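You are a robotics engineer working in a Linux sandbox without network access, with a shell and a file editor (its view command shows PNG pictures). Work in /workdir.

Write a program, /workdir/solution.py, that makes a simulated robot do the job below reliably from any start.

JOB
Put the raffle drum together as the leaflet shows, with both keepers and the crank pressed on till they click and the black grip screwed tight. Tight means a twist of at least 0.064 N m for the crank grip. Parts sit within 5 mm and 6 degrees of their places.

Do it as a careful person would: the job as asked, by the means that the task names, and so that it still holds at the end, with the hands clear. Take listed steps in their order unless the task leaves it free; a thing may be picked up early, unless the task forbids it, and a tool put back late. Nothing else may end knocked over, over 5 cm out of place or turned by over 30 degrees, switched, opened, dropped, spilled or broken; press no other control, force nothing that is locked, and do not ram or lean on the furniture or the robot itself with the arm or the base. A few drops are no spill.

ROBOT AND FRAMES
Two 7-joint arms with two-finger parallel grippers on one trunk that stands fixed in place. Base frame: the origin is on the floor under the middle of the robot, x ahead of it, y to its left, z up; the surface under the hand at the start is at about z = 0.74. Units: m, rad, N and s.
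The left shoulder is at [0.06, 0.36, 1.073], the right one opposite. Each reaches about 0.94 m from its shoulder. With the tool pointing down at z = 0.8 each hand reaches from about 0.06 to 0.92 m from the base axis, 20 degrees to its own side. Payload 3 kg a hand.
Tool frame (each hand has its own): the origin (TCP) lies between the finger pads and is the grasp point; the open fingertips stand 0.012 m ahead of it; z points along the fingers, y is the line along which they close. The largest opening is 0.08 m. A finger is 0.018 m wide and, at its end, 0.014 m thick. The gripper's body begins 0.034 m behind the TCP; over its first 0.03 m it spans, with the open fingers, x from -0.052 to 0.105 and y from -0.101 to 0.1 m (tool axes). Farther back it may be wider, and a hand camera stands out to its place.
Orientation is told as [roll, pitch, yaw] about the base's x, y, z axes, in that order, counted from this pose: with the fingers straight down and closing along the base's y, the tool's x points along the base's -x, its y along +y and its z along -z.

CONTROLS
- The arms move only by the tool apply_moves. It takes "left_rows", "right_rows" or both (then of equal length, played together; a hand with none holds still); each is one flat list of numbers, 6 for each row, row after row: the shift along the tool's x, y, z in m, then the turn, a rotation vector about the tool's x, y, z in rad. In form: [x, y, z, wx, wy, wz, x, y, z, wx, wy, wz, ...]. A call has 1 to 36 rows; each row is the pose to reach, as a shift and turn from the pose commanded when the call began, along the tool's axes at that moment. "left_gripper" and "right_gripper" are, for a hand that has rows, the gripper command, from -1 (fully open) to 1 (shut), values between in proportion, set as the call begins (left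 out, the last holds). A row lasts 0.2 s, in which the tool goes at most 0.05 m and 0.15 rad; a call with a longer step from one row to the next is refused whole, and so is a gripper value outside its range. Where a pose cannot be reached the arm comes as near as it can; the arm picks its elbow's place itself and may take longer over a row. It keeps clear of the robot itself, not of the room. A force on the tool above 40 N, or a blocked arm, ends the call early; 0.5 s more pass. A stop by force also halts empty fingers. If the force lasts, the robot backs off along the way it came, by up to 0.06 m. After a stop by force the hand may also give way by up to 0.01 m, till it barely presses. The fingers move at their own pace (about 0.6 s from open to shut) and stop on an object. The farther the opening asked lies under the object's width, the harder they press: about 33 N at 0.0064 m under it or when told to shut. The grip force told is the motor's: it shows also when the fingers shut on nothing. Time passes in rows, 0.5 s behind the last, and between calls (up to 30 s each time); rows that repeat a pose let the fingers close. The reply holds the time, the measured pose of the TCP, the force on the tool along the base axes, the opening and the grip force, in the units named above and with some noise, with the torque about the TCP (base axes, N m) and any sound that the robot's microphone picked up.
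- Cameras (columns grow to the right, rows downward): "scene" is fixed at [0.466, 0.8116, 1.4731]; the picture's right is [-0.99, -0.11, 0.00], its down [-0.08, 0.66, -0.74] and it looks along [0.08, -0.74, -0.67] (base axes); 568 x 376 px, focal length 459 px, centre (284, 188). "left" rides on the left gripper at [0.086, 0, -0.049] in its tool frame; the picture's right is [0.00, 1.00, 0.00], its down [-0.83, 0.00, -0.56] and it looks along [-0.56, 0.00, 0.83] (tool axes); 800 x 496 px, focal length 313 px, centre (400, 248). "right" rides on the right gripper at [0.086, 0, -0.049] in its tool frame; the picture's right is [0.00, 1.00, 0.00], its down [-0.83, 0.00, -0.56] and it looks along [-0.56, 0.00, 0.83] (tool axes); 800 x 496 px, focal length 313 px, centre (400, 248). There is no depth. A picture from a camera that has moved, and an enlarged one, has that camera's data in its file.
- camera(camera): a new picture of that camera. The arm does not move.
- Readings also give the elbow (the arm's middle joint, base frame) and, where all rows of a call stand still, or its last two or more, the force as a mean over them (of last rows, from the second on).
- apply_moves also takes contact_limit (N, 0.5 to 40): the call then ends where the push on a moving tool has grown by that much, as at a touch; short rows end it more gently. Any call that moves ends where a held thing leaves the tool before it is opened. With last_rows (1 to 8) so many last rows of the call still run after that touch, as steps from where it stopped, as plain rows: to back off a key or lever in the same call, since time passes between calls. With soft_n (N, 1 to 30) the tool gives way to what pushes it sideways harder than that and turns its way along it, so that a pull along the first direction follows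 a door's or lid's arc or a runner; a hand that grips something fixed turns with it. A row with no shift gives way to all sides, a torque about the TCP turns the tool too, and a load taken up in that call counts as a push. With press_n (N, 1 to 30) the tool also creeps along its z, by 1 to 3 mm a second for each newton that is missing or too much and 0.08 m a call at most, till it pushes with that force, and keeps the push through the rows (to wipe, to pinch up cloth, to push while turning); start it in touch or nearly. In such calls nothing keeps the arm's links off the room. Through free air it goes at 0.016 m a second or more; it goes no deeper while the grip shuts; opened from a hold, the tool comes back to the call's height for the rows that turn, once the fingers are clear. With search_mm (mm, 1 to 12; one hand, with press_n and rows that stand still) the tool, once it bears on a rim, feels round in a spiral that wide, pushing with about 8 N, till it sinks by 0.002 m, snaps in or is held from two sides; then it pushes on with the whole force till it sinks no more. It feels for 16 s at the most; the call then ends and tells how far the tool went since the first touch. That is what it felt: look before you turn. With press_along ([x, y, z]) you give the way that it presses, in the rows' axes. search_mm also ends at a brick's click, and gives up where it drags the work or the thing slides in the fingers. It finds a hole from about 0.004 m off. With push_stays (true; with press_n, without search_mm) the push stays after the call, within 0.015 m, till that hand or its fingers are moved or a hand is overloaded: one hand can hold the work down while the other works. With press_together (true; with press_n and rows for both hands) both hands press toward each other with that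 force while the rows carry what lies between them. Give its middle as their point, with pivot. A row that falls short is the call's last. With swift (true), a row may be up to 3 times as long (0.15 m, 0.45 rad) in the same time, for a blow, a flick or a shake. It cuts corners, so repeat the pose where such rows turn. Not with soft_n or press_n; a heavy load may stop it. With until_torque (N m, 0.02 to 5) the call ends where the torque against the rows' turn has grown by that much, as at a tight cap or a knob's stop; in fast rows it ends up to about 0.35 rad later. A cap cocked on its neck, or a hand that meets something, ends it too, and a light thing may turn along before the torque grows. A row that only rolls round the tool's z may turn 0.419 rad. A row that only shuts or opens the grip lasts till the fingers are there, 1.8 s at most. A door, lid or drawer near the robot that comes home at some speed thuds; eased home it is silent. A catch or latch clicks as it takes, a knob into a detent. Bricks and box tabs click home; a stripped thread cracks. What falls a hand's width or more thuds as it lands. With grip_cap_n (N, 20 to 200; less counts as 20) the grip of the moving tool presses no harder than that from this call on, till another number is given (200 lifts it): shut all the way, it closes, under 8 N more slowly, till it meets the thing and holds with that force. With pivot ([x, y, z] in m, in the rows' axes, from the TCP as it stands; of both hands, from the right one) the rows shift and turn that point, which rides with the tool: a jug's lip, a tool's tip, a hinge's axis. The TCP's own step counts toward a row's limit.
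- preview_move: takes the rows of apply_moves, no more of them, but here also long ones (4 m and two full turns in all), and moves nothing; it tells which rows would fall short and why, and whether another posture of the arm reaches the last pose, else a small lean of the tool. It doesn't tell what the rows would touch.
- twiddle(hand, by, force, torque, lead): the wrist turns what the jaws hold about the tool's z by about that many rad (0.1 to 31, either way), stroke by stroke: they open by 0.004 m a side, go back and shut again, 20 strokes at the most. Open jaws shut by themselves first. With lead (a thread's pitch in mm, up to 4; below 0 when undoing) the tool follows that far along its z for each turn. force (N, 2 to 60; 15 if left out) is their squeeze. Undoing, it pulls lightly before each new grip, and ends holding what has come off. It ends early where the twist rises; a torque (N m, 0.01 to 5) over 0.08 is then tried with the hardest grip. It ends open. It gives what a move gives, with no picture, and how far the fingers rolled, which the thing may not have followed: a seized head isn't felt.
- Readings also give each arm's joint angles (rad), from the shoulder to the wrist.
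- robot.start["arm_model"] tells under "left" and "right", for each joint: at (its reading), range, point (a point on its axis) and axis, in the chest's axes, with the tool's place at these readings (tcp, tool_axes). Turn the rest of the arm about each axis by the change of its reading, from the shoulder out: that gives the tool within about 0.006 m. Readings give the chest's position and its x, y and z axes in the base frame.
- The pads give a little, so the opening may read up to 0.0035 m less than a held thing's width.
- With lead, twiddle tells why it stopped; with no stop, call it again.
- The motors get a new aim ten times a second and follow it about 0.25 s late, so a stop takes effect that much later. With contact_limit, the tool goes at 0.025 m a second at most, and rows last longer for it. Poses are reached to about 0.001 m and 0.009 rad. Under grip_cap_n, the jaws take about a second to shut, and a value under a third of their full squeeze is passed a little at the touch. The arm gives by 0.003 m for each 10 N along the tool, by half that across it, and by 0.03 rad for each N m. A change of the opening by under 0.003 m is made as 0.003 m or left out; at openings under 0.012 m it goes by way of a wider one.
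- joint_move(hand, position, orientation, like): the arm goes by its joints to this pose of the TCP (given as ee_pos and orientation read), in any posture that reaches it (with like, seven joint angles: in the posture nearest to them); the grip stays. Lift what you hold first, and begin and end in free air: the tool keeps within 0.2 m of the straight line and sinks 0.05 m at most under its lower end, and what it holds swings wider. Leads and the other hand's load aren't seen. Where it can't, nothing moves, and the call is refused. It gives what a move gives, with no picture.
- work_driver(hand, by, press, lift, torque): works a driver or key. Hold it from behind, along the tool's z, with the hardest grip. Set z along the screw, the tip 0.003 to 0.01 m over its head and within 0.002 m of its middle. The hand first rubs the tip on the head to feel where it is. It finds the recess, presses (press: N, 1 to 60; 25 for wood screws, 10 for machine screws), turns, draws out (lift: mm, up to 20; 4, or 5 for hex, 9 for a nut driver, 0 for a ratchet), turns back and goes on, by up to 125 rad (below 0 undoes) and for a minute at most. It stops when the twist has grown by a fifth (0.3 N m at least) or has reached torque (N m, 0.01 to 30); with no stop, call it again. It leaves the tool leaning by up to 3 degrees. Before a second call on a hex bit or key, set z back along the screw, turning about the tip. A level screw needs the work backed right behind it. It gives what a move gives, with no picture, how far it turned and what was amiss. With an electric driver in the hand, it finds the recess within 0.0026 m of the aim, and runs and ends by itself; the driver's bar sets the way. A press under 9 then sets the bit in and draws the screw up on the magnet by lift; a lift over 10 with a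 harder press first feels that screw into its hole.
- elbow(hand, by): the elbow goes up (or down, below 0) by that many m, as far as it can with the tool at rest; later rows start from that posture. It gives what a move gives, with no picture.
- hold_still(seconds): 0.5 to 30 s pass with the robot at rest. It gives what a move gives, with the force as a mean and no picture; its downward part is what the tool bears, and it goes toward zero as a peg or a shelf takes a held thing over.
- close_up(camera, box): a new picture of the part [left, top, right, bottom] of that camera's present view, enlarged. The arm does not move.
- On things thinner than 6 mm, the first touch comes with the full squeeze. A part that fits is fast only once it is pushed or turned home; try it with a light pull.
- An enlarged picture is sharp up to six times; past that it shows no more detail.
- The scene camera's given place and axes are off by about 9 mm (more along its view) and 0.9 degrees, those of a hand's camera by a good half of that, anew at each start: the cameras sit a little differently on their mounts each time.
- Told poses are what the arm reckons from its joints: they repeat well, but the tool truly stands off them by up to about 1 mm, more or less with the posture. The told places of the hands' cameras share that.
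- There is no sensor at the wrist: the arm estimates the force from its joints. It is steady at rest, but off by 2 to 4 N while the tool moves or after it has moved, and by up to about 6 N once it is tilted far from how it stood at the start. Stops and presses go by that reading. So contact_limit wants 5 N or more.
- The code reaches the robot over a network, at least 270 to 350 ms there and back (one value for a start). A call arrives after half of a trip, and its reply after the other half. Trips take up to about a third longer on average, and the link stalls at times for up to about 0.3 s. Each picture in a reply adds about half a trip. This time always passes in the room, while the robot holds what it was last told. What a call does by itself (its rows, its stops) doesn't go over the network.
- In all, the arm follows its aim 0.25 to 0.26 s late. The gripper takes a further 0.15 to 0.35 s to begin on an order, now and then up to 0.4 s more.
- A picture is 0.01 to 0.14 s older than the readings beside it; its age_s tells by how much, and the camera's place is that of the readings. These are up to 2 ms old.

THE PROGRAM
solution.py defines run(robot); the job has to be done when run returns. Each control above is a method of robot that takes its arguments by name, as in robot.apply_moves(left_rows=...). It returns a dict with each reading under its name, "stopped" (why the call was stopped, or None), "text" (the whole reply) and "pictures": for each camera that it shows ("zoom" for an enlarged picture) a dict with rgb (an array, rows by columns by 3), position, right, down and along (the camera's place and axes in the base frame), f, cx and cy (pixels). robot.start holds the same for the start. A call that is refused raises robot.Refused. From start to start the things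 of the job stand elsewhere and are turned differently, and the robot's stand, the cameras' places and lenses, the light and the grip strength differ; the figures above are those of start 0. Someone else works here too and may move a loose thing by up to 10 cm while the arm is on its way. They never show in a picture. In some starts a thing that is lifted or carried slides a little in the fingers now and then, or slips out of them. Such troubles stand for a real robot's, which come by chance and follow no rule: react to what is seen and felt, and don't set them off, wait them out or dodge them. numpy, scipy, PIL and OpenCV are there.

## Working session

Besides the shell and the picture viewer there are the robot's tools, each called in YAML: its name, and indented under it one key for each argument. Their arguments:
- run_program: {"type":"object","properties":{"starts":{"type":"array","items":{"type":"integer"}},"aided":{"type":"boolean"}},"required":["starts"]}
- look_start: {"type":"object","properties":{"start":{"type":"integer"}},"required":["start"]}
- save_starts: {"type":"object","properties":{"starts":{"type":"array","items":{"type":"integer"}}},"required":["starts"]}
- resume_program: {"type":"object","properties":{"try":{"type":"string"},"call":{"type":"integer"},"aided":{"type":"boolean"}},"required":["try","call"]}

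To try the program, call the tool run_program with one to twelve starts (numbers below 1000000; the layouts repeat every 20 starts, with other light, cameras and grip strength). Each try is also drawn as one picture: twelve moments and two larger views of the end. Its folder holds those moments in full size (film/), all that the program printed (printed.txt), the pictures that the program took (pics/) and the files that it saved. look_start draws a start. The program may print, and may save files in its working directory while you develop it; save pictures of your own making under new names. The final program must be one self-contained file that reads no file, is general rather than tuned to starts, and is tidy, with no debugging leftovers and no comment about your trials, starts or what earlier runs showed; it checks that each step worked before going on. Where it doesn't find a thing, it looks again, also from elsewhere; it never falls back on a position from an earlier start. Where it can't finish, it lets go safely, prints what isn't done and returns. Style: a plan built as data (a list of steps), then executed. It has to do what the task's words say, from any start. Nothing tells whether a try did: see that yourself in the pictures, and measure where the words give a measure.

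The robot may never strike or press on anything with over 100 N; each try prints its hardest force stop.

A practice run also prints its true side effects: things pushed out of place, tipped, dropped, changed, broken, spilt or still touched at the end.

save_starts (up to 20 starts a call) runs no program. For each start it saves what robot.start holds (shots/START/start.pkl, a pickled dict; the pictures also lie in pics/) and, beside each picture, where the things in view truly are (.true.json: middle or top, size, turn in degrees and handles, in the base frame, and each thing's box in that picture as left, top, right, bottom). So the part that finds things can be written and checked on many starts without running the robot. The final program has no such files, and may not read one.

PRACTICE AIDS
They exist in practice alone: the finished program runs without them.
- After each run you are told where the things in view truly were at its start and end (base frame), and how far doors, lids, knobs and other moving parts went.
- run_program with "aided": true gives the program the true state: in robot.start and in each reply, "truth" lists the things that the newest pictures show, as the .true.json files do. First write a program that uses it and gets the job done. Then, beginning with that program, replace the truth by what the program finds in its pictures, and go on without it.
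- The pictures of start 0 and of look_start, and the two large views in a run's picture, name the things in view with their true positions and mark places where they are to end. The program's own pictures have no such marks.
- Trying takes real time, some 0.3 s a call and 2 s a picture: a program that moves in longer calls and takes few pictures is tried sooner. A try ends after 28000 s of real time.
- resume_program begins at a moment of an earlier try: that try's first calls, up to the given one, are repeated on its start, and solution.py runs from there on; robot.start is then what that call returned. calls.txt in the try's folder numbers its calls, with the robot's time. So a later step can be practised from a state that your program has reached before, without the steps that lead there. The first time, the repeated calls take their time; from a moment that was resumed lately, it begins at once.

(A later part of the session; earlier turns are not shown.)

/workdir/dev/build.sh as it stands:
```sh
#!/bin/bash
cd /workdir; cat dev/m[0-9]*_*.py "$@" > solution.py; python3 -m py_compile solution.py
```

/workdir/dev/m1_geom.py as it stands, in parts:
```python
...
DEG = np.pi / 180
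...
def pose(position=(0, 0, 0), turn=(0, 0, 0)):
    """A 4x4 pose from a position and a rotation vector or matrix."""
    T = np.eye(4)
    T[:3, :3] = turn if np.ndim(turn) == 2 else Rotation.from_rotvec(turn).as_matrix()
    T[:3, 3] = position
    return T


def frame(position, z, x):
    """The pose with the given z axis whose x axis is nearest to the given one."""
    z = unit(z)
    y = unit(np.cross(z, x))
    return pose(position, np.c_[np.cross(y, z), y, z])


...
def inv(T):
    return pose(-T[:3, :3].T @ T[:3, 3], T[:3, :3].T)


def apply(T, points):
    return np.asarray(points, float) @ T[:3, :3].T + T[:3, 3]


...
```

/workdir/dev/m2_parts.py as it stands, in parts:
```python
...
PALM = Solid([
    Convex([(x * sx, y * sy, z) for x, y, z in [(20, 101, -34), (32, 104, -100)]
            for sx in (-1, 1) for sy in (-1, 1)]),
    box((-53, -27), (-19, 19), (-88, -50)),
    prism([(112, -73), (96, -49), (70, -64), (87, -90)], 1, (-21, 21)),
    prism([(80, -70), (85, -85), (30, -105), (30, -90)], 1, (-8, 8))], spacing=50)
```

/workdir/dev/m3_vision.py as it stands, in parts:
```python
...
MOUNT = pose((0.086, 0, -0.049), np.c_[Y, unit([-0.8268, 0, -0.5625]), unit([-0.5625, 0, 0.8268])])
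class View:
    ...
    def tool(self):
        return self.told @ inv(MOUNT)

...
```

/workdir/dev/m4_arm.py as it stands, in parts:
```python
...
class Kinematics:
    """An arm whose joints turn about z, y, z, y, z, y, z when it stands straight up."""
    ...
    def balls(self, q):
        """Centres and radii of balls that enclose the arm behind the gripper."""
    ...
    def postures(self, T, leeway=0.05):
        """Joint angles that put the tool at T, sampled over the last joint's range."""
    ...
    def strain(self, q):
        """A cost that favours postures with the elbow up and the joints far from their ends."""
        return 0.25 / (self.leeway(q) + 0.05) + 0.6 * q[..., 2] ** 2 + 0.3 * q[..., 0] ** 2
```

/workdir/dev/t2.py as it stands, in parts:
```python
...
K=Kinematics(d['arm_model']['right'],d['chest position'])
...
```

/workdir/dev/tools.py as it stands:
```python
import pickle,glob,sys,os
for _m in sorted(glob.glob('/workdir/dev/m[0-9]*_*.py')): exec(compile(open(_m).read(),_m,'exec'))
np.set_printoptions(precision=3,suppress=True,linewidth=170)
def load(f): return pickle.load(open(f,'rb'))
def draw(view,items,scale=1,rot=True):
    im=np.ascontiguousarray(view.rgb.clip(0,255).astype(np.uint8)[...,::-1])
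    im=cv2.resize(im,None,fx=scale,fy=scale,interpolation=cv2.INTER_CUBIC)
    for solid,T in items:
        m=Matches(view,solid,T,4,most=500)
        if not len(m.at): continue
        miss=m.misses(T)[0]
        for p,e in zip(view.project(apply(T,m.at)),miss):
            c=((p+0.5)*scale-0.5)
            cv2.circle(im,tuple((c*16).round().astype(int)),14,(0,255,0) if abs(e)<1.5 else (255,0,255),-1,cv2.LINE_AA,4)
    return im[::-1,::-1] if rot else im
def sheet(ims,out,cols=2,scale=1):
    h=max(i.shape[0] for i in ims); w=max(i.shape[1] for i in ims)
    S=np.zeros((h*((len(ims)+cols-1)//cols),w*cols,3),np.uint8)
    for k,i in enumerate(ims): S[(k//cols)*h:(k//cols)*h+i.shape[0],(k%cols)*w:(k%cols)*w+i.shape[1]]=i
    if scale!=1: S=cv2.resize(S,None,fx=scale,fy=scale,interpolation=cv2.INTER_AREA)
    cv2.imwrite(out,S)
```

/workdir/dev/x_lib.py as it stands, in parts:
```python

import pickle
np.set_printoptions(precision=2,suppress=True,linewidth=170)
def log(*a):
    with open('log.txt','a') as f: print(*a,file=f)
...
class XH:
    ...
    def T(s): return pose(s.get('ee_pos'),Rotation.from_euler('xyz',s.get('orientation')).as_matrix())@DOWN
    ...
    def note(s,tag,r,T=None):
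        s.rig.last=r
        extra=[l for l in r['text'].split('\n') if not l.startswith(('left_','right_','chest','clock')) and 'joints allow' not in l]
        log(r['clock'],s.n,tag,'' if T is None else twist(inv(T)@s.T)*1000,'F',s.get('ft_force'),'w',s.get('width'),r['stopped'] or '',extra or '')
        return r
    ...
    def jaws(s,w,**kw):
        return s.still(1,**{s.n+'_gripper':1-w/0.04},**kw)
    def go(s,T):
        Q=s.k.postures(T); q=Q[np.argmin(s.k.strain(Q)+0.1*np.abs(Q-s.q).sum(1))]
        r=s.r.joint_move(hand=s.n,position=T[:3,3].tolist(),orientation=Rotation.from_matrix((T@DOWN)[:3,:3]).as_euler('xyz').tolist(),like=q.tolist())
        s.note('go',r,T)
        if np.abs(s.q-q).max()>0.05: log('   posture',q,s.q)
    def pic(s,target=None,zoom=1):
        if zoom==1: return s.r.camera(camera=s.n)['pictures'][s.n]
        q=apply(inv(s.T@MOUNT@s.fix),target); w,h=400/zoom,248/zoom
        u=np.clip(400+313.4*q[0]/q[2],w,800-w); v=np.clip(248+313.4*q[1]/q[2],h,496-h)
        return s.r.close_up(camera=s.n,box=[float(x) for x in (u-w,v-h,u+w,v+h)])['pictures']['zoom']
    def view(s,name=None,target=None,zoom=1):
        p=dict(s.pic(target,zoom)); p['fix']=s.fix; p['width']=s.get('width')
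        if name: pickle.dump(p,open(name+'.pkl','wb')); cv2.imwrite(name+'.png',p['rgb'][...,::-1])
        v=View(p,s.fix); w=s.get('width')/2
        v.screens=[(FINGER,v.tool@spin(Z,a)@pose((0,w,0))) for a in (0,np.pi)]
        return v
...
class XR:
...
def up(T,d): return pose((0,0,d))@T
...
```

View /workdir/pics/leaf.png

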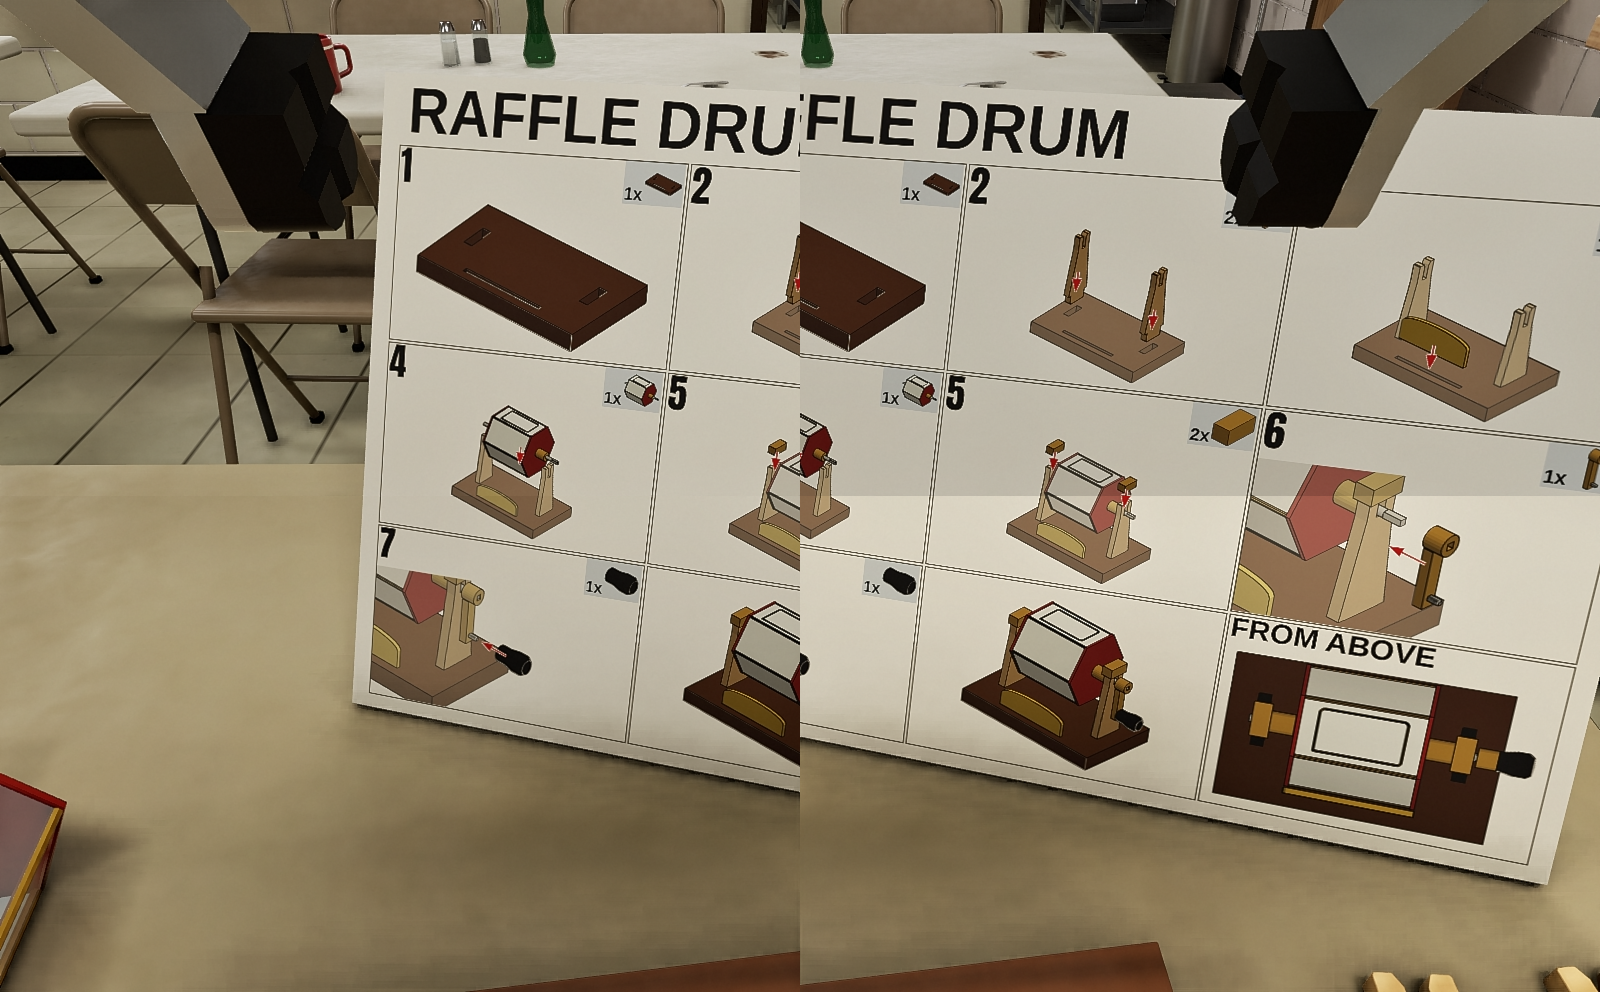

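View /workdir/pics/b.png

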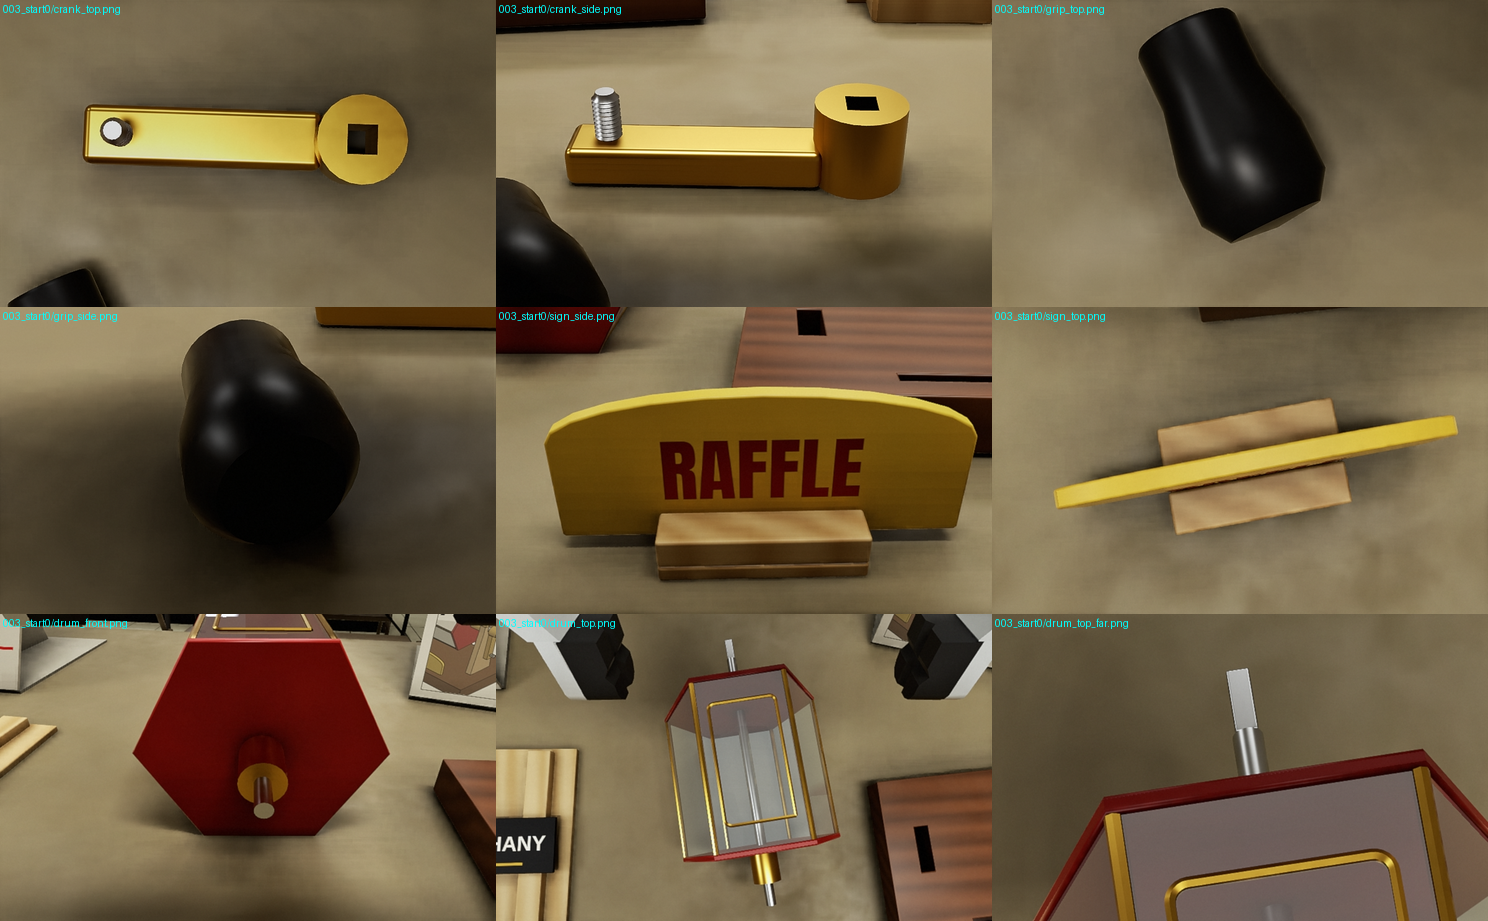

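```bash
cd /workdir && cat dev/t2.py; cat > dev/t3.py <<'E'
exec(open('/workdir/dev/tools.py').read())
st=load('/workdir/shots/1/start.pkl'); K=Kinematics(st['arm_model']['right'],st['chest position'])
DOWN=pose(turn=np.diag([-1.,1,-1]))
u=np.array([1,0.03,0]); P=frame(np.array([0.576,-0.153,0.746])-u*0.0525,u,Z); G=frame((0.0075,0,0.035),-X,-Z)
A=pose((0,0,.15))@P@G; B=frame((0.48,0.0,0.94),Z,-Y)@G
def best(T): Q=K.postures(T); return Q[np.argmin(K.strain(Q))]
a,b=best(A),best(B); print(a,b)
for s in np.linspace(0,1,11):
    q=a+(b-a)*s; T=K.tool(q); c,r=K.balls(q); print(T[:3,3],T[:3,2],(c[:,2]-r).min(), apply(T,PALM.corners)[:,2].min())
E
python3 dev/t3.py
```

```text
exec(open('/workdir/dev/tools.py').read())
d=load('/workdir/shots/0/start.pkl')
K=Kinematics(d['arm_model']['right'],d['chest position'])
G=frame((0.0065,0,0.035),-X,-Z)
for G in [frame((0.0065,0,0.035),-X,-Z),frame((0.0065,0,0.035),-X,Z)]:
  for az in (0,30,60,90,120):
    for p in [(0.48,0,0.9),(0.55,0.0,1.0)]:
        H=frame(p,Z,-np.array([np.cos(az*DEG),np.sin(az*DEG),0])); Q=K.postures(H@G)
        if len(Q): q=Q[K.strain(Q).argmin()]; print(az,p,len(Q),q,K.leeway(q).round(2),K.links(q)[0][:3,3],K.links(q)[1][:3,3])
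[ 0.275  0.225  0.117  2.256 -0.042  0.662  0.392] [ 0.115  0.264  0.253  2.407  1.866  1.353 -2.708]
[ 0.558 -0.154  0.904] [ 0.  0. -1.] 0.9815000000000007 0.9375000000000008
[ 0.534 -0.15   0.891] [-0.124  0.088 -0.988] 0.9678521551254895 0.9117861275253508
[ 0.509 -0.141  0.883] [-0.232  0.198 -0.952] 0.9550215728012925 0.8857115737427361
[ 0.486 -0.126  0.88 ] [-0.317  0.325 -0.891] 0.9435869274897424 0.8633730058377754
[ 0.467 -0.108  0.881] [-0.373  0.461 -0.805] 0.9250713648368004 0.8487276296786392
[ 0.453 -0.088  0.888] [-0.394  0.598 -0.698] 0.9054665004375454 0.838129725660478
[ 0.445 -0.066  0.899] [-0.38   0.726 -0.573] 0.8902480810564815 0.8390908698733435
[ 0.444 -0.045  0.914] [-0.329  0.838 -0.435] 0.881541925531868 0.8528974611616545
[ 0.45  -0.028  0.933] [-0.246  0.925 -0.29 ] 0.880501551040291 0.8507372327211274
[ 0.462 -0.014  0.954] [-0.134  0.981 -0.143] 0.887063721852009 0.8513920302023258
[ 0.48  -0.008  0.975] [ 0.  1. -0.] 0.8999999999999997 0.8629999999999998
```

```bash
cd /workdir && cat > dev/x2.py <<'E'
def run(robot):
    g=XR(robot); L,R=g.L,g.R
    def tr(tag,h,T,like=True):
        try:
            if like: h.go(T)
            else: h.note('nolike',robot.joint_move(hand=h.n,position=T[:3,3].tolist(),orientation=Rotation.from_matrix((T@DOWN)[:3,:3]).as_euler('xyz').tolist()),T); log(h.q)
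            log('OK',tag); return True
        except robot.Refused as e: log('REFUSED',tag,e); return False
    A=R.T; G=frame((0.0075,0,0.035),-X,-Z); B=frame((0.48,0.0,0.94),Z,-Y)@G
    tr('small',R,up(A,0.03))
    tr('nolike',R,B,False)
    tr('back',R,A)
    a=R.q; Q=R.k.postures(B); b=Q[np.argmin(R.k.strain(Q))]
    for s in (0.25,0.5,0.75,1):
        tr(f'part {s}',R,R.k.tool(a+(b-a)*s)); log(R.q)
    tr('back',R,A)
    tr('again',R,B)
    log(g.last['text'])
E
dev/build.sh dev/x_lib.py dev/x2.py
```

```text
(no output)
```

resume_program:
  try: "007_start1"
  call: 16
  aided: true

```text
start 1: the program ran to its end; ended at 41 s after 9 calls; force stops 0; side effects: raffle post1 is still touched; picture: runs/008_start1/film.png
truly, at the start (base frame, m): raffle base middle [0.518, 0.022, 0.753], turned -90.0 degrees; forked post middle [0.576, -0.153, 0.746], turned 2.0 degrees; forked post middle [0.675, -0.262, 0.746], turned 6.0 degrees; ticket drum middle [0.546, 0.296, 0.795], turned 177.0 degrees; raffle sign middle [0.364, -0.052, 0.768], turned -78.0 degrees; brass keeper middle [0.388, 0.351, 0.748], turned -74.0 degrees; brass keeper middle [0.405, 0.166, 0.748], turned 127.0 degrees; drum crank middle [0.371, 0.095, 0.75], turned 144.0 degrees; crank grip middle [0.534, -0.241, 0.752], turned -127.0 degrees; sign rest middle [0.364, -0.052, 0.747], turned -78.0 degrees; leaflet middle [0.841, 0.03, 0.873], turned -94.0 degrees
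truly, at the end (base frame, m): raffle base middle [0.518, 0.022, 0.753], turned -90.0 degrees; forked post middle [0.48, -0.001, 0.992], turned 90.0 degrees; forked post middle [0.675, -0.262, 0.746], turned 6.0 degrees; ticket drum middle [0.546, 0.296, 0.795], turned 177.0 degrees; raffle sign middle [0.364, -0.052, 0.768], turned -78.0 degrees; brass keeper middle [0.388, 0.351, 0.748], turned -74.0 degrees; brass keeper middle [0.405, 0.166, 0.748], turned 127.0 degrees; drum crank middle [0.371, 0.095, 0.75], turned 144.0 degrees; crank grip middle [0.53, -0.238, 0.752], turned 165.0 degrees; sign rest middle [0.364, -0.052, 0.747], turned -78.0 degrees; number card middle [0.406, 0.501, 0.754], turned -92.0 degrees; number card middle [0.488, 0.501, 0.754], turned -89.0 degrees; leaflet middle [0.841, 0.03, 0.873], turned -94.0 degrees; card rest middle [0.529, 0.535, 0.746], turned -90.0 degrees; number card middle [0.488, 0.569, 0.754], turned -88.0 degrees; heading card middle [0.595, 0.535, 0.754], turned -89.0 degrees
solution.py:498: UserWarning: Gimbal lock detected. Setting third angle to zero since it is not possible to uniquely determine all angles.
  tr(f'part {s}',R,R.k.tool(a+(b-a)*s)); log(R.q)
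solution.py:500: UserWarning: Gimbal lock detected. Setting third angle to zero since it is not possible to uniquely determine all angles.
  tr('again',R,B)
```

```bash
cd /workdir && cat runs/008_start1/log.txt
```

```text
19.5 right go [-0.29 -0.21 -0.3   0.01 -0.   -1.  ] F [-0.2, -0.6, 0.5] w 0.0461  
OK small
25.0 right nolike [ 0.2   0.5  -0.2   1.8   4.19  4.01] F [2.7, -0.5, 3.4] w 0.0461  
[ 2.26 -0.85 -1.82  2.39  1.51  0.7  -2.77]
OK nolike
30.4 right go [ 0.7  -0.07  0.41  0.   -3.    0.01] F [0.4, -0.4, 1.3] w 0.0461  
OK back
32.5 right go [-0.02  0.08  0.61 -3.87 -1.84  3.23] F [1.6, -2.3, 2.8] w 0.0461  
OK part 0.25
[ 0.3   0.24  0.08  2.29  0.47  0.83 -0.41]
34.7 right go [ 0.19 -0.   -0.43 -3.07 -2.01 -3.99] F [1.8, -2.6, 1.3] w 0.0461  
OK part 0.5
[ 0.33  0.25  0.04  2.33  0.95  1.02 -1.19]
36.9 right go [ 0.15  0.22 -0.11  0.45 -4.35  0.86] F [2.0, -2.1, 3.1] w 0.0461  
OK part 0.75
[ 0.3   0.25  0.07  2.37  1.42  1.21 -1.95]
39.0 right go [-0.5   0.4  -0.5  -2.2  -0.51  1.72] F [2.8, -1.7, 3.0] w 0.0461  
OK part 1
[ 0.13  0.26  0.23  2.41  1.87  1.36 -2.7 ]
REFUSED back it found no way there; nothing moved
40.4 right go [-0.4   0.2  -0.4  -0.2   0.02 -0.2 ] F [2.8, -1.8, 3.0] w 0.0461  
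OK again
clock: 40.4
left_ee_pos: [0.4002, 0.2998, 1.0502]
left_orientation: [0.002, 0.003, -0.003]
left_ft_force: [-0.5, 0.1, -1.2]
left_torque: [-0.11, 0.08, -0.12]
left_width: 0.0799
left_finger_force: 0.0
left_joint angles: [0.169, -0.618, 0.007, 2.712, 0.002, 1.049, 0.169]
left_elbow: [-0.0541, 0.3789, 1.378]
right_ee_pos: [0.4798, -0.0079, 0.9754]
right_orientation: [1.665, -1.571, -0.094]
right_ft_force: [2.8, -1.8, 3.0]
right_torque: [-0.13, 0.12, 0.04]
right_width: 0.0461
right_finger_force: 31.2
right_joint angles: [0.134, 0.262, 0.232, 2.409, 1.868, 1.358, -2.704]
right_elbow: [0.2149, -0.3198, 1.3569]
chest position: [-0.0001, 0.0001, 1.073]
chest axes: [[1.0, 0.0, 0.0], [0.0, 1.0, 0.0], [0.0, 0.0, 1.0]]
```

```bash
cd /workdir && python3 - <<'E'
s=open('dev/x_lib.py').read()
old=s[s.index("    def go(s,T):"):s.index("    def pic(")]
new='''    def go(s,T):
        Q=s.k.postures(T); s.goq(Q[np.argmin(s.k.strain(Q)+0.1*np.abs(Q-s.q).sum(1))])
    def goq(s,q,depth=0):
        T=s.k.tool(q)
        try: r=s.r.joint_move(hand=s.n,position=T[:3,3].tolist(),orientation=Rotation.from_matrix((T@DOWN)[:3,:3]).as_euler('xyz').tolist(),like=q.tolist())
        except s.r.Refused as e:
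            log('   refused',depth,s.q,q,e)
            if depth>2: raise
            s.goq((s.q+q)/2,depth+1); return s.goq(q,depth+1)
        s.note('go',r,T)
        if np.abs(s.q-q).max()>0.05: log('   posture',q,s.q)
'''
s=s.replace(old,new).replace("import pickle\n","import pickle,warnings\nwarnings.filterwarnings('ignore')\n")
open('dev/x_lib.py','w').write(s)
E
dev/build.sh dev/x_lib.py dev/x1.py
```

```text
(no output)
```

run_program:
  starts: [1]
  aided: true

```text
start 1: the program ran to its end; ended at 131 s after 71 calls; force stops 0; side effects: none; picture: runs/009_start1/film.png
truly, at the start (base frame, m): raffle base middle [0.518, 0.022, 0.753], turned -90.0 degrees; forked post middle [0.576, -0.153, 0.746], turned 2.0 degrees; forked post middle [0.675, -0.262, 0.746], turned 6.0 degrees; ticket drum middle [0.546, 0.296, 0.795], turned 177.0 degrees; raffle sign middle [0.364, -0.052, 0.768], turned -78.0 degrees; brass keeper middle [0.388, 0.351, 0.748], turned -74.0 degrees; brass keeper middle [0.405, 0.166, 0.748], turned 127.0 degrees; drum crank middle [0.371, 0.095, 0.75], turned 144.0 degrees; crank grip middle [0.534, -0.241, 0.752], turned -127.0 degrees; sign rest middle [0.364, -0.052, 0.747], turned -78.0 degrees; leaflet middle [0.841, 0.03, 0.873], turned -94.0 degrees
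truly, at the end (base frame, m): raffle base middle [0.518, 0.022, 0.753], turned -90.0 degrees; forked post middle [0.528, 0.114, 0.818], turned 90.0 degrees; forked post middle [0.528, -0.07, 0.818], turned 90.0 degrees; ticket drum middle [0.546, 0.296, 0.795], turned 177.0 degrees; raffle sign middle [0.364, -0.052, 0.768], turned -78.0 degrees; brass keeper middle [0.388, 0.351, 0.748], turned -74.0 degrees; brass keeper middle [0.405, 0.166, 0.748], turned 127.0 degrees; drum crank middle [0.371, 0.095, 0.75], turned 144.0 degrees; crank grip middle [0.53, -0.238, 0.752], turned 165.0 degrees; number card middle [0.406, 0.501, 0.754], turned -92.0 degrees; sign rest middle [0.364, -0.052, 0.747], turned -78.0 degrees; number card middle [0.488, 0.501, 0.754], turned -89.0 degrees; card rest middle [0.529, 0.535, 0.746], turned -90.0 degrees; heading card middle [0.595, 0.535, 0.754], turned -89.0 degrees
```

```bash
cd /workdir && grep -v "0.746\], 2.0" runs/009_start1/log.txt | tail -n +13 | cut -c1-330
```

```text
inhand [ 1.76  0.16 -1.79 -3.21 12.07 -1.7 ] 0.900709219858156
   refused 0 [ 0.27  0.23  0.12  2.25 -0.04  0.67  0.38] [ 0.35  0.25  0.02  2.41  1.89  1.39 -2.69] it found no way there; nothing moved
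22.8 right go [ 0.18  0.31 -0.26  1.17 -1.05  0.19] F [1.9, -3.1, 2.3] w 0.0461  
26.0 right go [ 0.25  0.23 -0.1  -1.52  1.59  1.28] F [2.1, -0.1, 2.9] w 0.0461  
  truth [([0.48, 0.001, 0.992], 90.0, 0, [0.921, 1.064]), ([0.675, -0.262, 0.746], 6.0, 90, [0.74, 0.752])]
28.5 left go [-0.4   0.2  -0.2  -2.01  1.99  9.21] F [-1.5, -0.4, -0.5] w 0.0799  
   posture [ 0.18 -0.01  0.52  1.97  0.01  1.18 -0.87] [ 0.26 -0.01  0.45  1.97  0.01  1.18 -0.87]
30.0 left still {'left_gripper': -0.25} [-0.   -0.    0.1   0.02  0.02 -9.  ] F [-1.6, -0.7, -0.6] w 0.0499  
seen by L [-0.45 -0.2  -0.52 -4.01 -6.34  8.35] 0.963963963963964
31.8 left line [ 0.43 -0.35  0.58  0.96  1.32 -0.44] F [-1.1, 0.3, -0.7] w 0.0499  
33.8 left still {'left_gripper': 1.0} [ 0.2  -0.1  -0.3   0.01  0.01  2.  ] F [-1.1, 0.2, -0.4] w 0.03  
35.3 right still {'right_gripper': -0.7500000000000002} [0.1  0.1  0.   2.   0.01 0.08] F [1.9, 0.1, 3.7] w 0.0698  
36.8 right line [-0.14  0.23  0.09  0.   -0.04 -0.39] F [1.5, -0.7, 3.9] w 0.0698  
41.6 right go [ 0.2 -0.1 -0.   2.  -0.   0. ] F [-0.1, -0.7, 0.3] w 0.0698  
43.1 left go [ 0.  -0.1  0.2  2.  -0.  -3.8] F [0.3, -0.8, -1.1] w 0.03  
inhand L [ 0.68  0.3   0.91  2.21  0.06 -3.32] 0.9537953795379538
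base [ 0.04 -0.22 -0.59  0.04  0.34 -4.3 ] 0.9807692307692307
44.8 left line [-0.19 -0.21 -0.41 -1.34  0.46  3.24] F [-0.8, -0.7, -0.8] w 0.03  
48.6 left line [-0.39  0.39 -2.41 -1.34  2.45  1.24] F [-2.3, 0.9, 3.3] w 0.03  
depth [-0.39  0.39 -0.41 -1.34  2.45  1.24]
51.5 left still {'press_n': 20} [-0.2  0.2 -0.  -2.  -2.   2. ] F [-5.4, 2.3, 17.8] w 0.03  
depth [-0.59  0.59 -0.41 -3.34  0.46  3.24]
  truth [([0.529, 0.114, 0.819], 90.0, 0, [0.747, 0.89]), ([0.675, -0.262, 0.746], 6.0, 90, [0.74, 0.752])]
  truth [([0.518, 0.022, 0.753], -90.0, 0, [0.74, 0.766])]
54.0 left still {'left_gripper': -0.25} [-0.1  0.   0.1  2.  -0.  -0. ] F [-0.7, 0.4, -1.2] w 0.0499  
55.5 left line [ 0.8  -0.29  9.2   0.   -0.   -2.  ] F [0.2, -0.1, 0.2] w 0.0499  
  truth [([0.529, 0.114, 0.818], 90.0, 0, [0.747, 0.89]), ([0.675, -0.262, 0.746], 6.0, 90, [0.74, 0.752])]
58.2 left go [ 0.3  0.2  0.3  3.  -0.  -0. ] F [-0.4, -0.7, -1.3] w 0.0499  
60.5 right go [-0.51  0.08  0.1  -0.01  4.    3.72] F [-1.7, -1.1, 1.5] w 0.0698  
post [ 0.3   0.19 -0.79 11.48  0.87  0.73] 0.9655172413793104
62.4 right still {'right_gripper': -0.55} [ 0.23 -0.28 -0.2   0.   -2.   -0.  ] F [-1.7, -1.1, 1.4] w 0.0619  
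63.5 right line [-0.23  0.88 -0.97  0.73  0.87 -0.8 ] F [-1.0, -0.6, 0.7] w 0.0619  
  truth [([0.529, 0.114, 0.818], 90.0, 0, [0.747, 0.89]), ([0.675, -0.262, 0.746], 6.0, 90, [0.74, 0.752])]
64.5 right line [ 0.85 -0.6  -0.07  0.73  0.87  1.2 ] F [0.9, -1.3, 1.6] w 0.0619  
  truth [([0.529, 0.114, 0.818], 90.0, 0, [0.747, 0.89]), ([0.675, -0.262, 0.746], 6.0, 90, [0.74, 0.752])]
65.7 right line [-1.04  0.08  0.03 -4.29 -3.1  -7.8 ] F [-0.9, -1.4, 1.9] w 0.0619  
  truth [([0.529, 0.114, 0.818], 90.0, 0, [0.747, 0.89]), ([0.675, -0.262, 0.746], 6.0, 90, [0.74, 0.752])]
66.9 right line [ 0.77 -0.71  1.33  5.73  0.89  5.2 ] F [-0.7, -2.3, 1.3] w 0.0619  
  truth [([0.529, 0.114, 0.818], 90.0, 0, [0.747, 0.89]), ([0.675, -0.262, 0.746], 6.0, 90, [0.74, 0.752])]
68.9 right still {'right_gripper': 1.0} [-0.78  0.72 -0.   -2.   -0.   -0.  ] F [-1.4, -2.2, 2.3] w 0.0468  
70.5 right line [ 1.61 -0.21 -0.17 -1.28 -1.12 -3.8 ] F [0.1, 0.0, 0.5] w 0.0468  
inhand [ 2.24  0.52  2.39 10.21  2.11 -0.57] 0.9273356401384083
   refused 0 [ 0.13  0.38  0.03  2.02 -0.01  0.75  0.04] [ 0.34  0.26  0.03  2.41  1.9   1.4  -2.69] it found no way there; nothing moved
74.6 right go [-0.17  0.5   0.04  2.29  2.66  1.33] F [2.5, -3.3, 3.2] w 0.0468  
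77.5 right go [ 0.03  0.31 -0.01  4.37  0.11 -3.79] F [2.3, -0.8, 3.7] w 0.0468  
  truth [([0.529, 0.114, 0.818], 90.0, 0, [0.747, 0.89]), ([0.48, 0.001, 0.992], 90.0, 0, [0.92, 1.063])]
80.2 left go [-0.2  -0.4   0.3  -2.    2.    1.21] F [-0.3, 1.0, 0.9] w 0.0499  
   posture [ 0.18 -0.01  0.52  1.97  0.01  1.18 -0.87] [ 0.24 -0.01  0.47  1.97  0.01  1.18 -0.87]
81.2 left still {'left_gripper': -0.25} [ 0.4  0.2 -0.2  0.   0.  -1. ] F [-0.3, 0.8, 0.8] w 0.0499  
seen by L [-1.17 -0.92 -1.37 -2.92 -3.48  6.57] 0.990990990990991
83.1 left line [-0.67 -0.02 -0.57  2.06 -1.54 -2.22] F [-0.4, -0.9, -0.3] w 0.0499  
84.4 left still {'left_gripper': 1.0} [ 0.1  0.   0.2 -2.  -0.   0. ] F [0.1, -0.7, -0.4] w 0.03  
85.9 right still {'right_gripper': -0.7500000000000002} [ 0.    0.    0.   -0.   -0.06  0.03] F [3.0, -0.5, 4.1] w 0.0696  
87.2 right line [ 0.2  -0.54  0.2   0.01  1.04 -0.59] F [2.0, -0.6, 3.8] w 0.0696  
92.1 right go [-0.4 -0.1 -0.3 -0.  -2.  -2. ] F [-0.2, -0.2, 0.4] w 0.0696  
94.0 left go [-0.17  0.02  0.07  5.04 -2.33  0.91] F [-1.1, 0.2, 0.2] w 0.03  
inhand L [-0.61 -0.14  0.18 -0.84  5.5   0.85] 0.9403973509933775
base [-0.77 -0.29  0.23 -0.31  0.02 -0.84] 1.0
95.8 left line [ 0.07  0.35 -0.25 -9.47  1.21 -4.61] F [-0.6, 0.3, -0.5] w 0.03  
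115.3 left still {'press_n': 12, 'search_mm': 3} [-1.41  0.31 22.01  4.    7.06 -8.95] F [-2.2, 2.3, 6.2] w 0.03  ['the left tool went since the first touch: [0.0006, -0.0016, -0.0007]']
depth [ -2.92   0.87   0.76  -5.47   8.22 -13.59]
118.2 left still {'press_n': 20} [-2.   -0.41  0.09 -4.01 -1.04  5.99] F [-7.0, 3.0, 21.7] w 0.03  
depth [-4.92  0.48  0.87 -9.46  7.22 -7.58]
  truth [([0.528, 0.114, 0.818], 90.0, 0, [0.747, 0.89]), ([0.528, -0.071, 0.819], 90.0, 2, [0.747, 0.89])]
  truth [([0.518, 0.022, 0.753], -90.0, 0, [0.74, 0.766])]
121.5 left line [ 0.09 -0.05  6.   -0.   -4.   -0.04] F [-3.9, 0.7, 10.3] w 0.03  
  truth [([0.528, 0.114, 0.818], 90.0, 0, [0.747, 0.89]), ([0.528, -0.071, 0.819], 90.0, 1, [0.747, 0.89])]
  truth [([0.518, 0.022, 0.753], -90.0, 0, [0.74, 0.766])]
124.4 left still {'press_n': 20} [-0.5   0.1   0.    0.    3.98  2.04] F [-6.3, 2.2, 19.9] w 0.03  
126.3 left still {'left_gripper': -0.25} [-0.   -0.2   0.1   2.   -2.   -0.02] F [-1.2, 0.5, -1.1] w 0.0499  
127.6 left line [ 2.1   0.12 10.4   0.    0.    0.  ] F [0.3, -0.4, -0.9] w 0.0499  
  truth [([0.528, 0.114, 0.818], 90.0, 0, [0.747, 0.89]), ([0.528, -0.07, 0.819], 90.0, 0, [0.747, 0.89])]
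130.6 left go [-0.    0.    0.1  -2.   -1.99 -5.  ] F [0.4, 0.0, -0.7] w 0.0499  
```

View /workdir/runs/009_start1/film.png

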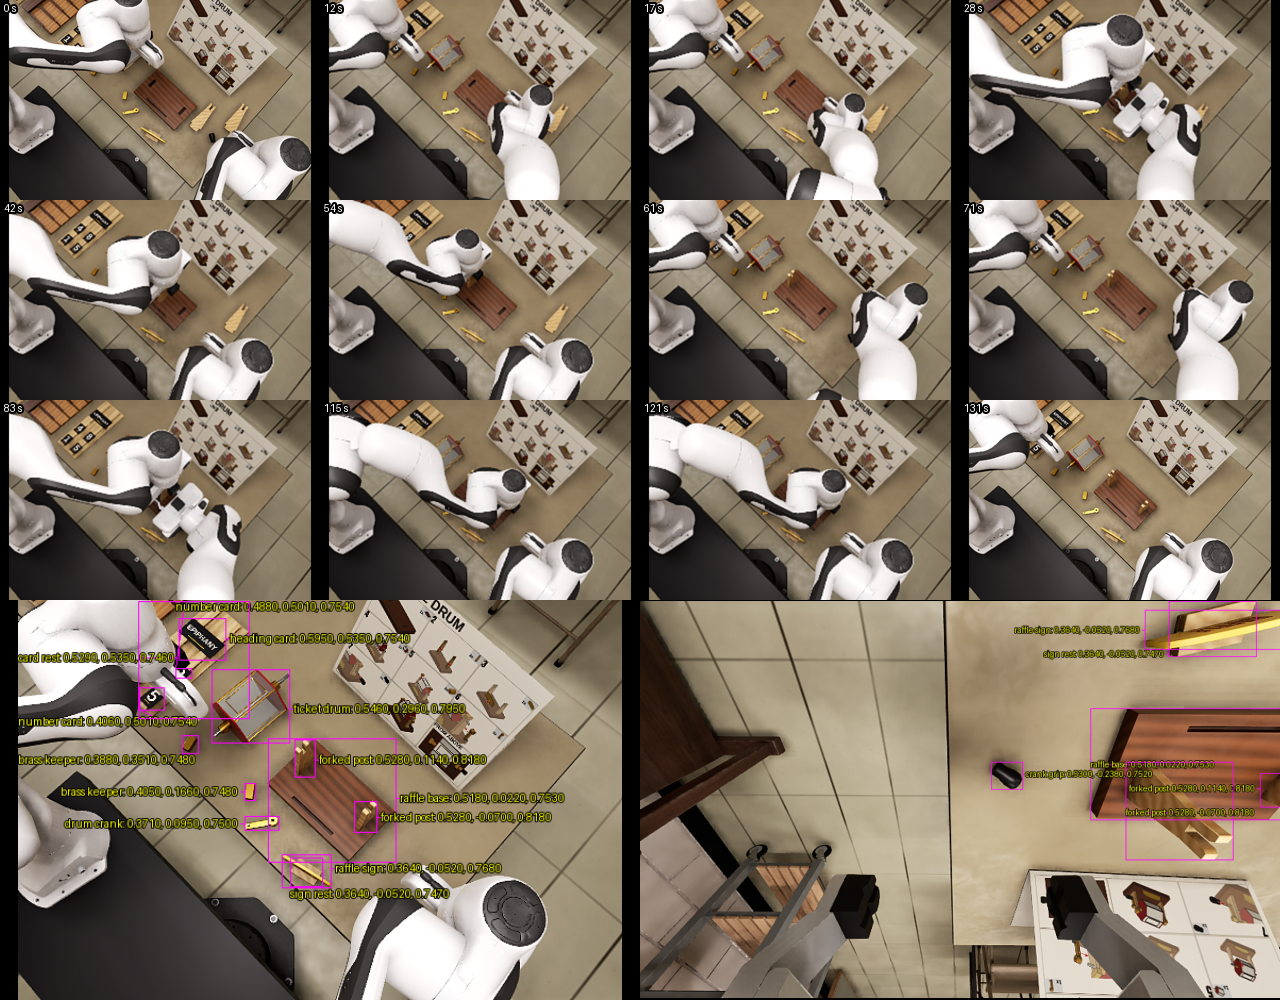

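```bash
cd /workdir && cat >> dev/x_lib.py <<'E'
FIX1={'left':[0.00269, 0.00041, 0.00234, 0.00568, -0.00697, -0.00413],'right':[-0.00131, 0.00273, -0.00432, -0.00015, -0.00101, -0.00469]}
def rig1(robot):
    g=XR(robot)
    for h in (g.L,g.R): h.fix=pose(FIX1[h.n][:3],FIX1[h.n][3:])
    return g,g.L,g.R
def lookpose(target,az,el,dist,aim=(0,-0.25,1)):
    """tool pose whose camera sees target from azimuth/elevation (deg)"""
    d=np.array([np.cos(az*DEG)*np.cos(el*DEG),np.sin(az*DEG)*np.cos(el*DEG),np.sin(el*DEG)])
    h=np.array([np.cos(az*DEG),np.sin(az*DEG),0])
    C=frame(np.array(target)+d*dist,-d,np.cross(h,Z))@inv(frame((0,0,0),aim,X))
    return C@inv(MOUNT)
E
cat > dev/x3.py <<'E'
def run(robot):
    g,L,R=rig1(robot)
    L.jaws(0.08); R.jaws(0.08)
    things={'keeper':((0.388,0.351,0.748),0.03),'crank':((0.371,0.095,0.75),0.045),'sign':((0.364,-0.052,0.765),0.07),'grip':((0.53,-0.238,0.752),0.03),'drum':((0.546,0.296,0.795),0.13),'base':((0.518,0.022,0.8),0.16)}
    for n,(c,r) in things.items():
        h=R if n in('grip','sign') else L
        k=0
        for az,el in [(180,85),(100,50),(260,50),(180,50),(45,55),(315,55)]:
            d=0.3 if r>0.1 else 0.26
            T=lookpose(c,az,el,d)
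            T[2,3]=max(T[2,3],0.93)
            if not len(h.k.postures(T)): continue
            try: h.go(T)
            except robot.Refused: continue
            dist=np.linalg.norm((h.T@MOUNT)[:3,3]-c)
            h.view(f'{n}{k}',np.array(c),float(np.clip(248/313*dist/r,1.01,6))); k+=1
            if n=='drum':
                for e in (-1,1): h.view(f'{n}{k}',np.array(c)+e*0.09*np.array([1,-0.05,0]),5); k+=1
        h.go(pose((0.4,0.35 if h is L else -0.35,1.05))@DOWN)
E
dev/build.sh dev/x_lib.py dev/x3.py
```

```text
(no output)
```

resume_program:
  try: "009_start1"
  call: 71
  aided: true

```text
refused: call: 1 to 69 in that try
```

resume_program:
  try: "009_start1"
  call: 69
  aided: true

```text
start 1: the program ran to its end; ended at 337 s after 92 calls; force stops 1, the hardest at 43 N; side effects: none; picture: runs/010_start1/film.png
truly, at the start (base frame, m): raffle base middle [0.518, 0.022, 0.753], turned -90.0 degrees; forked post middle [0.576, -0.153, 0.746], turned 2.0 degrees; forked post middle [0.675, -0.262, 0.746], turned 6.0 degrees; ticket drum middle [0.546, 0.296, 0.795], turned 177.0 degrees; raffle sign middle [0.364, -0.052, 0.768], turned -78.0 degrees; brass keeper middle [0.388, 0.351, 0.748], turned -74.0 degrees; brass keeper middle [0.405, 0.166, 0.748], turned 127.0 degrees; drum crank middle [0.371, 0.095, 0.75], turned 144.0 degrees; crank grip middle [0.534, -0.241, 0.752], turned -127.0 degrees; sign rest middle [0.364, -0.052, 0.747], turned -78.0 degrees; leaflet middle [0.841, 0.03, 0.873], turned -94.0 degrees
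truly, at the end (base frame, m): raffle base middle [0.518, 0.022, 0.753], turned -90.0 degrees; forked post middle [0.529, 0.114, 0.818], turned 90.0 degrees; forked post middle [0.528, -0.07, 0.818], turned 90.0 degrees; ticket drum middle [0.546, 0.296, 0.795], turned 177.0 degrees; raffle sign middle [0.364, -0.052, 0.768], turned -78.0 degrees; brass keeper middle [0.388, 0.351, 0.748], turned -74.0 degrees; brass keeper middle [0.405, 0.166, 0.748], turned 127.0 degrees; drum crank middle [0.371, 0.095, 0.75], turned 144.0 degrees; crank grip middle [0.53, -0.238, 0.752], turned 165.0 degrees; number card middle [0.406, 0.501, 0.754], turned -92.0 degrees; number card middle [0.488, 0.501, 0.754], turned -89.0 degrees; number card middle [0.406, 0.569, 0.754], turned -90.0 degrees; number card middle [0.488, 0.569, 0.754], turned -88.0 degrees; card rest middle [0.529, 0.535, 0.746], turned -90.0 degrees; heading card middle [0.595, 0.535, 0.754], turned -89.0 degrees; sign rest middle [0.364, -0.052, 0.747], turned -78.0 degrees
```

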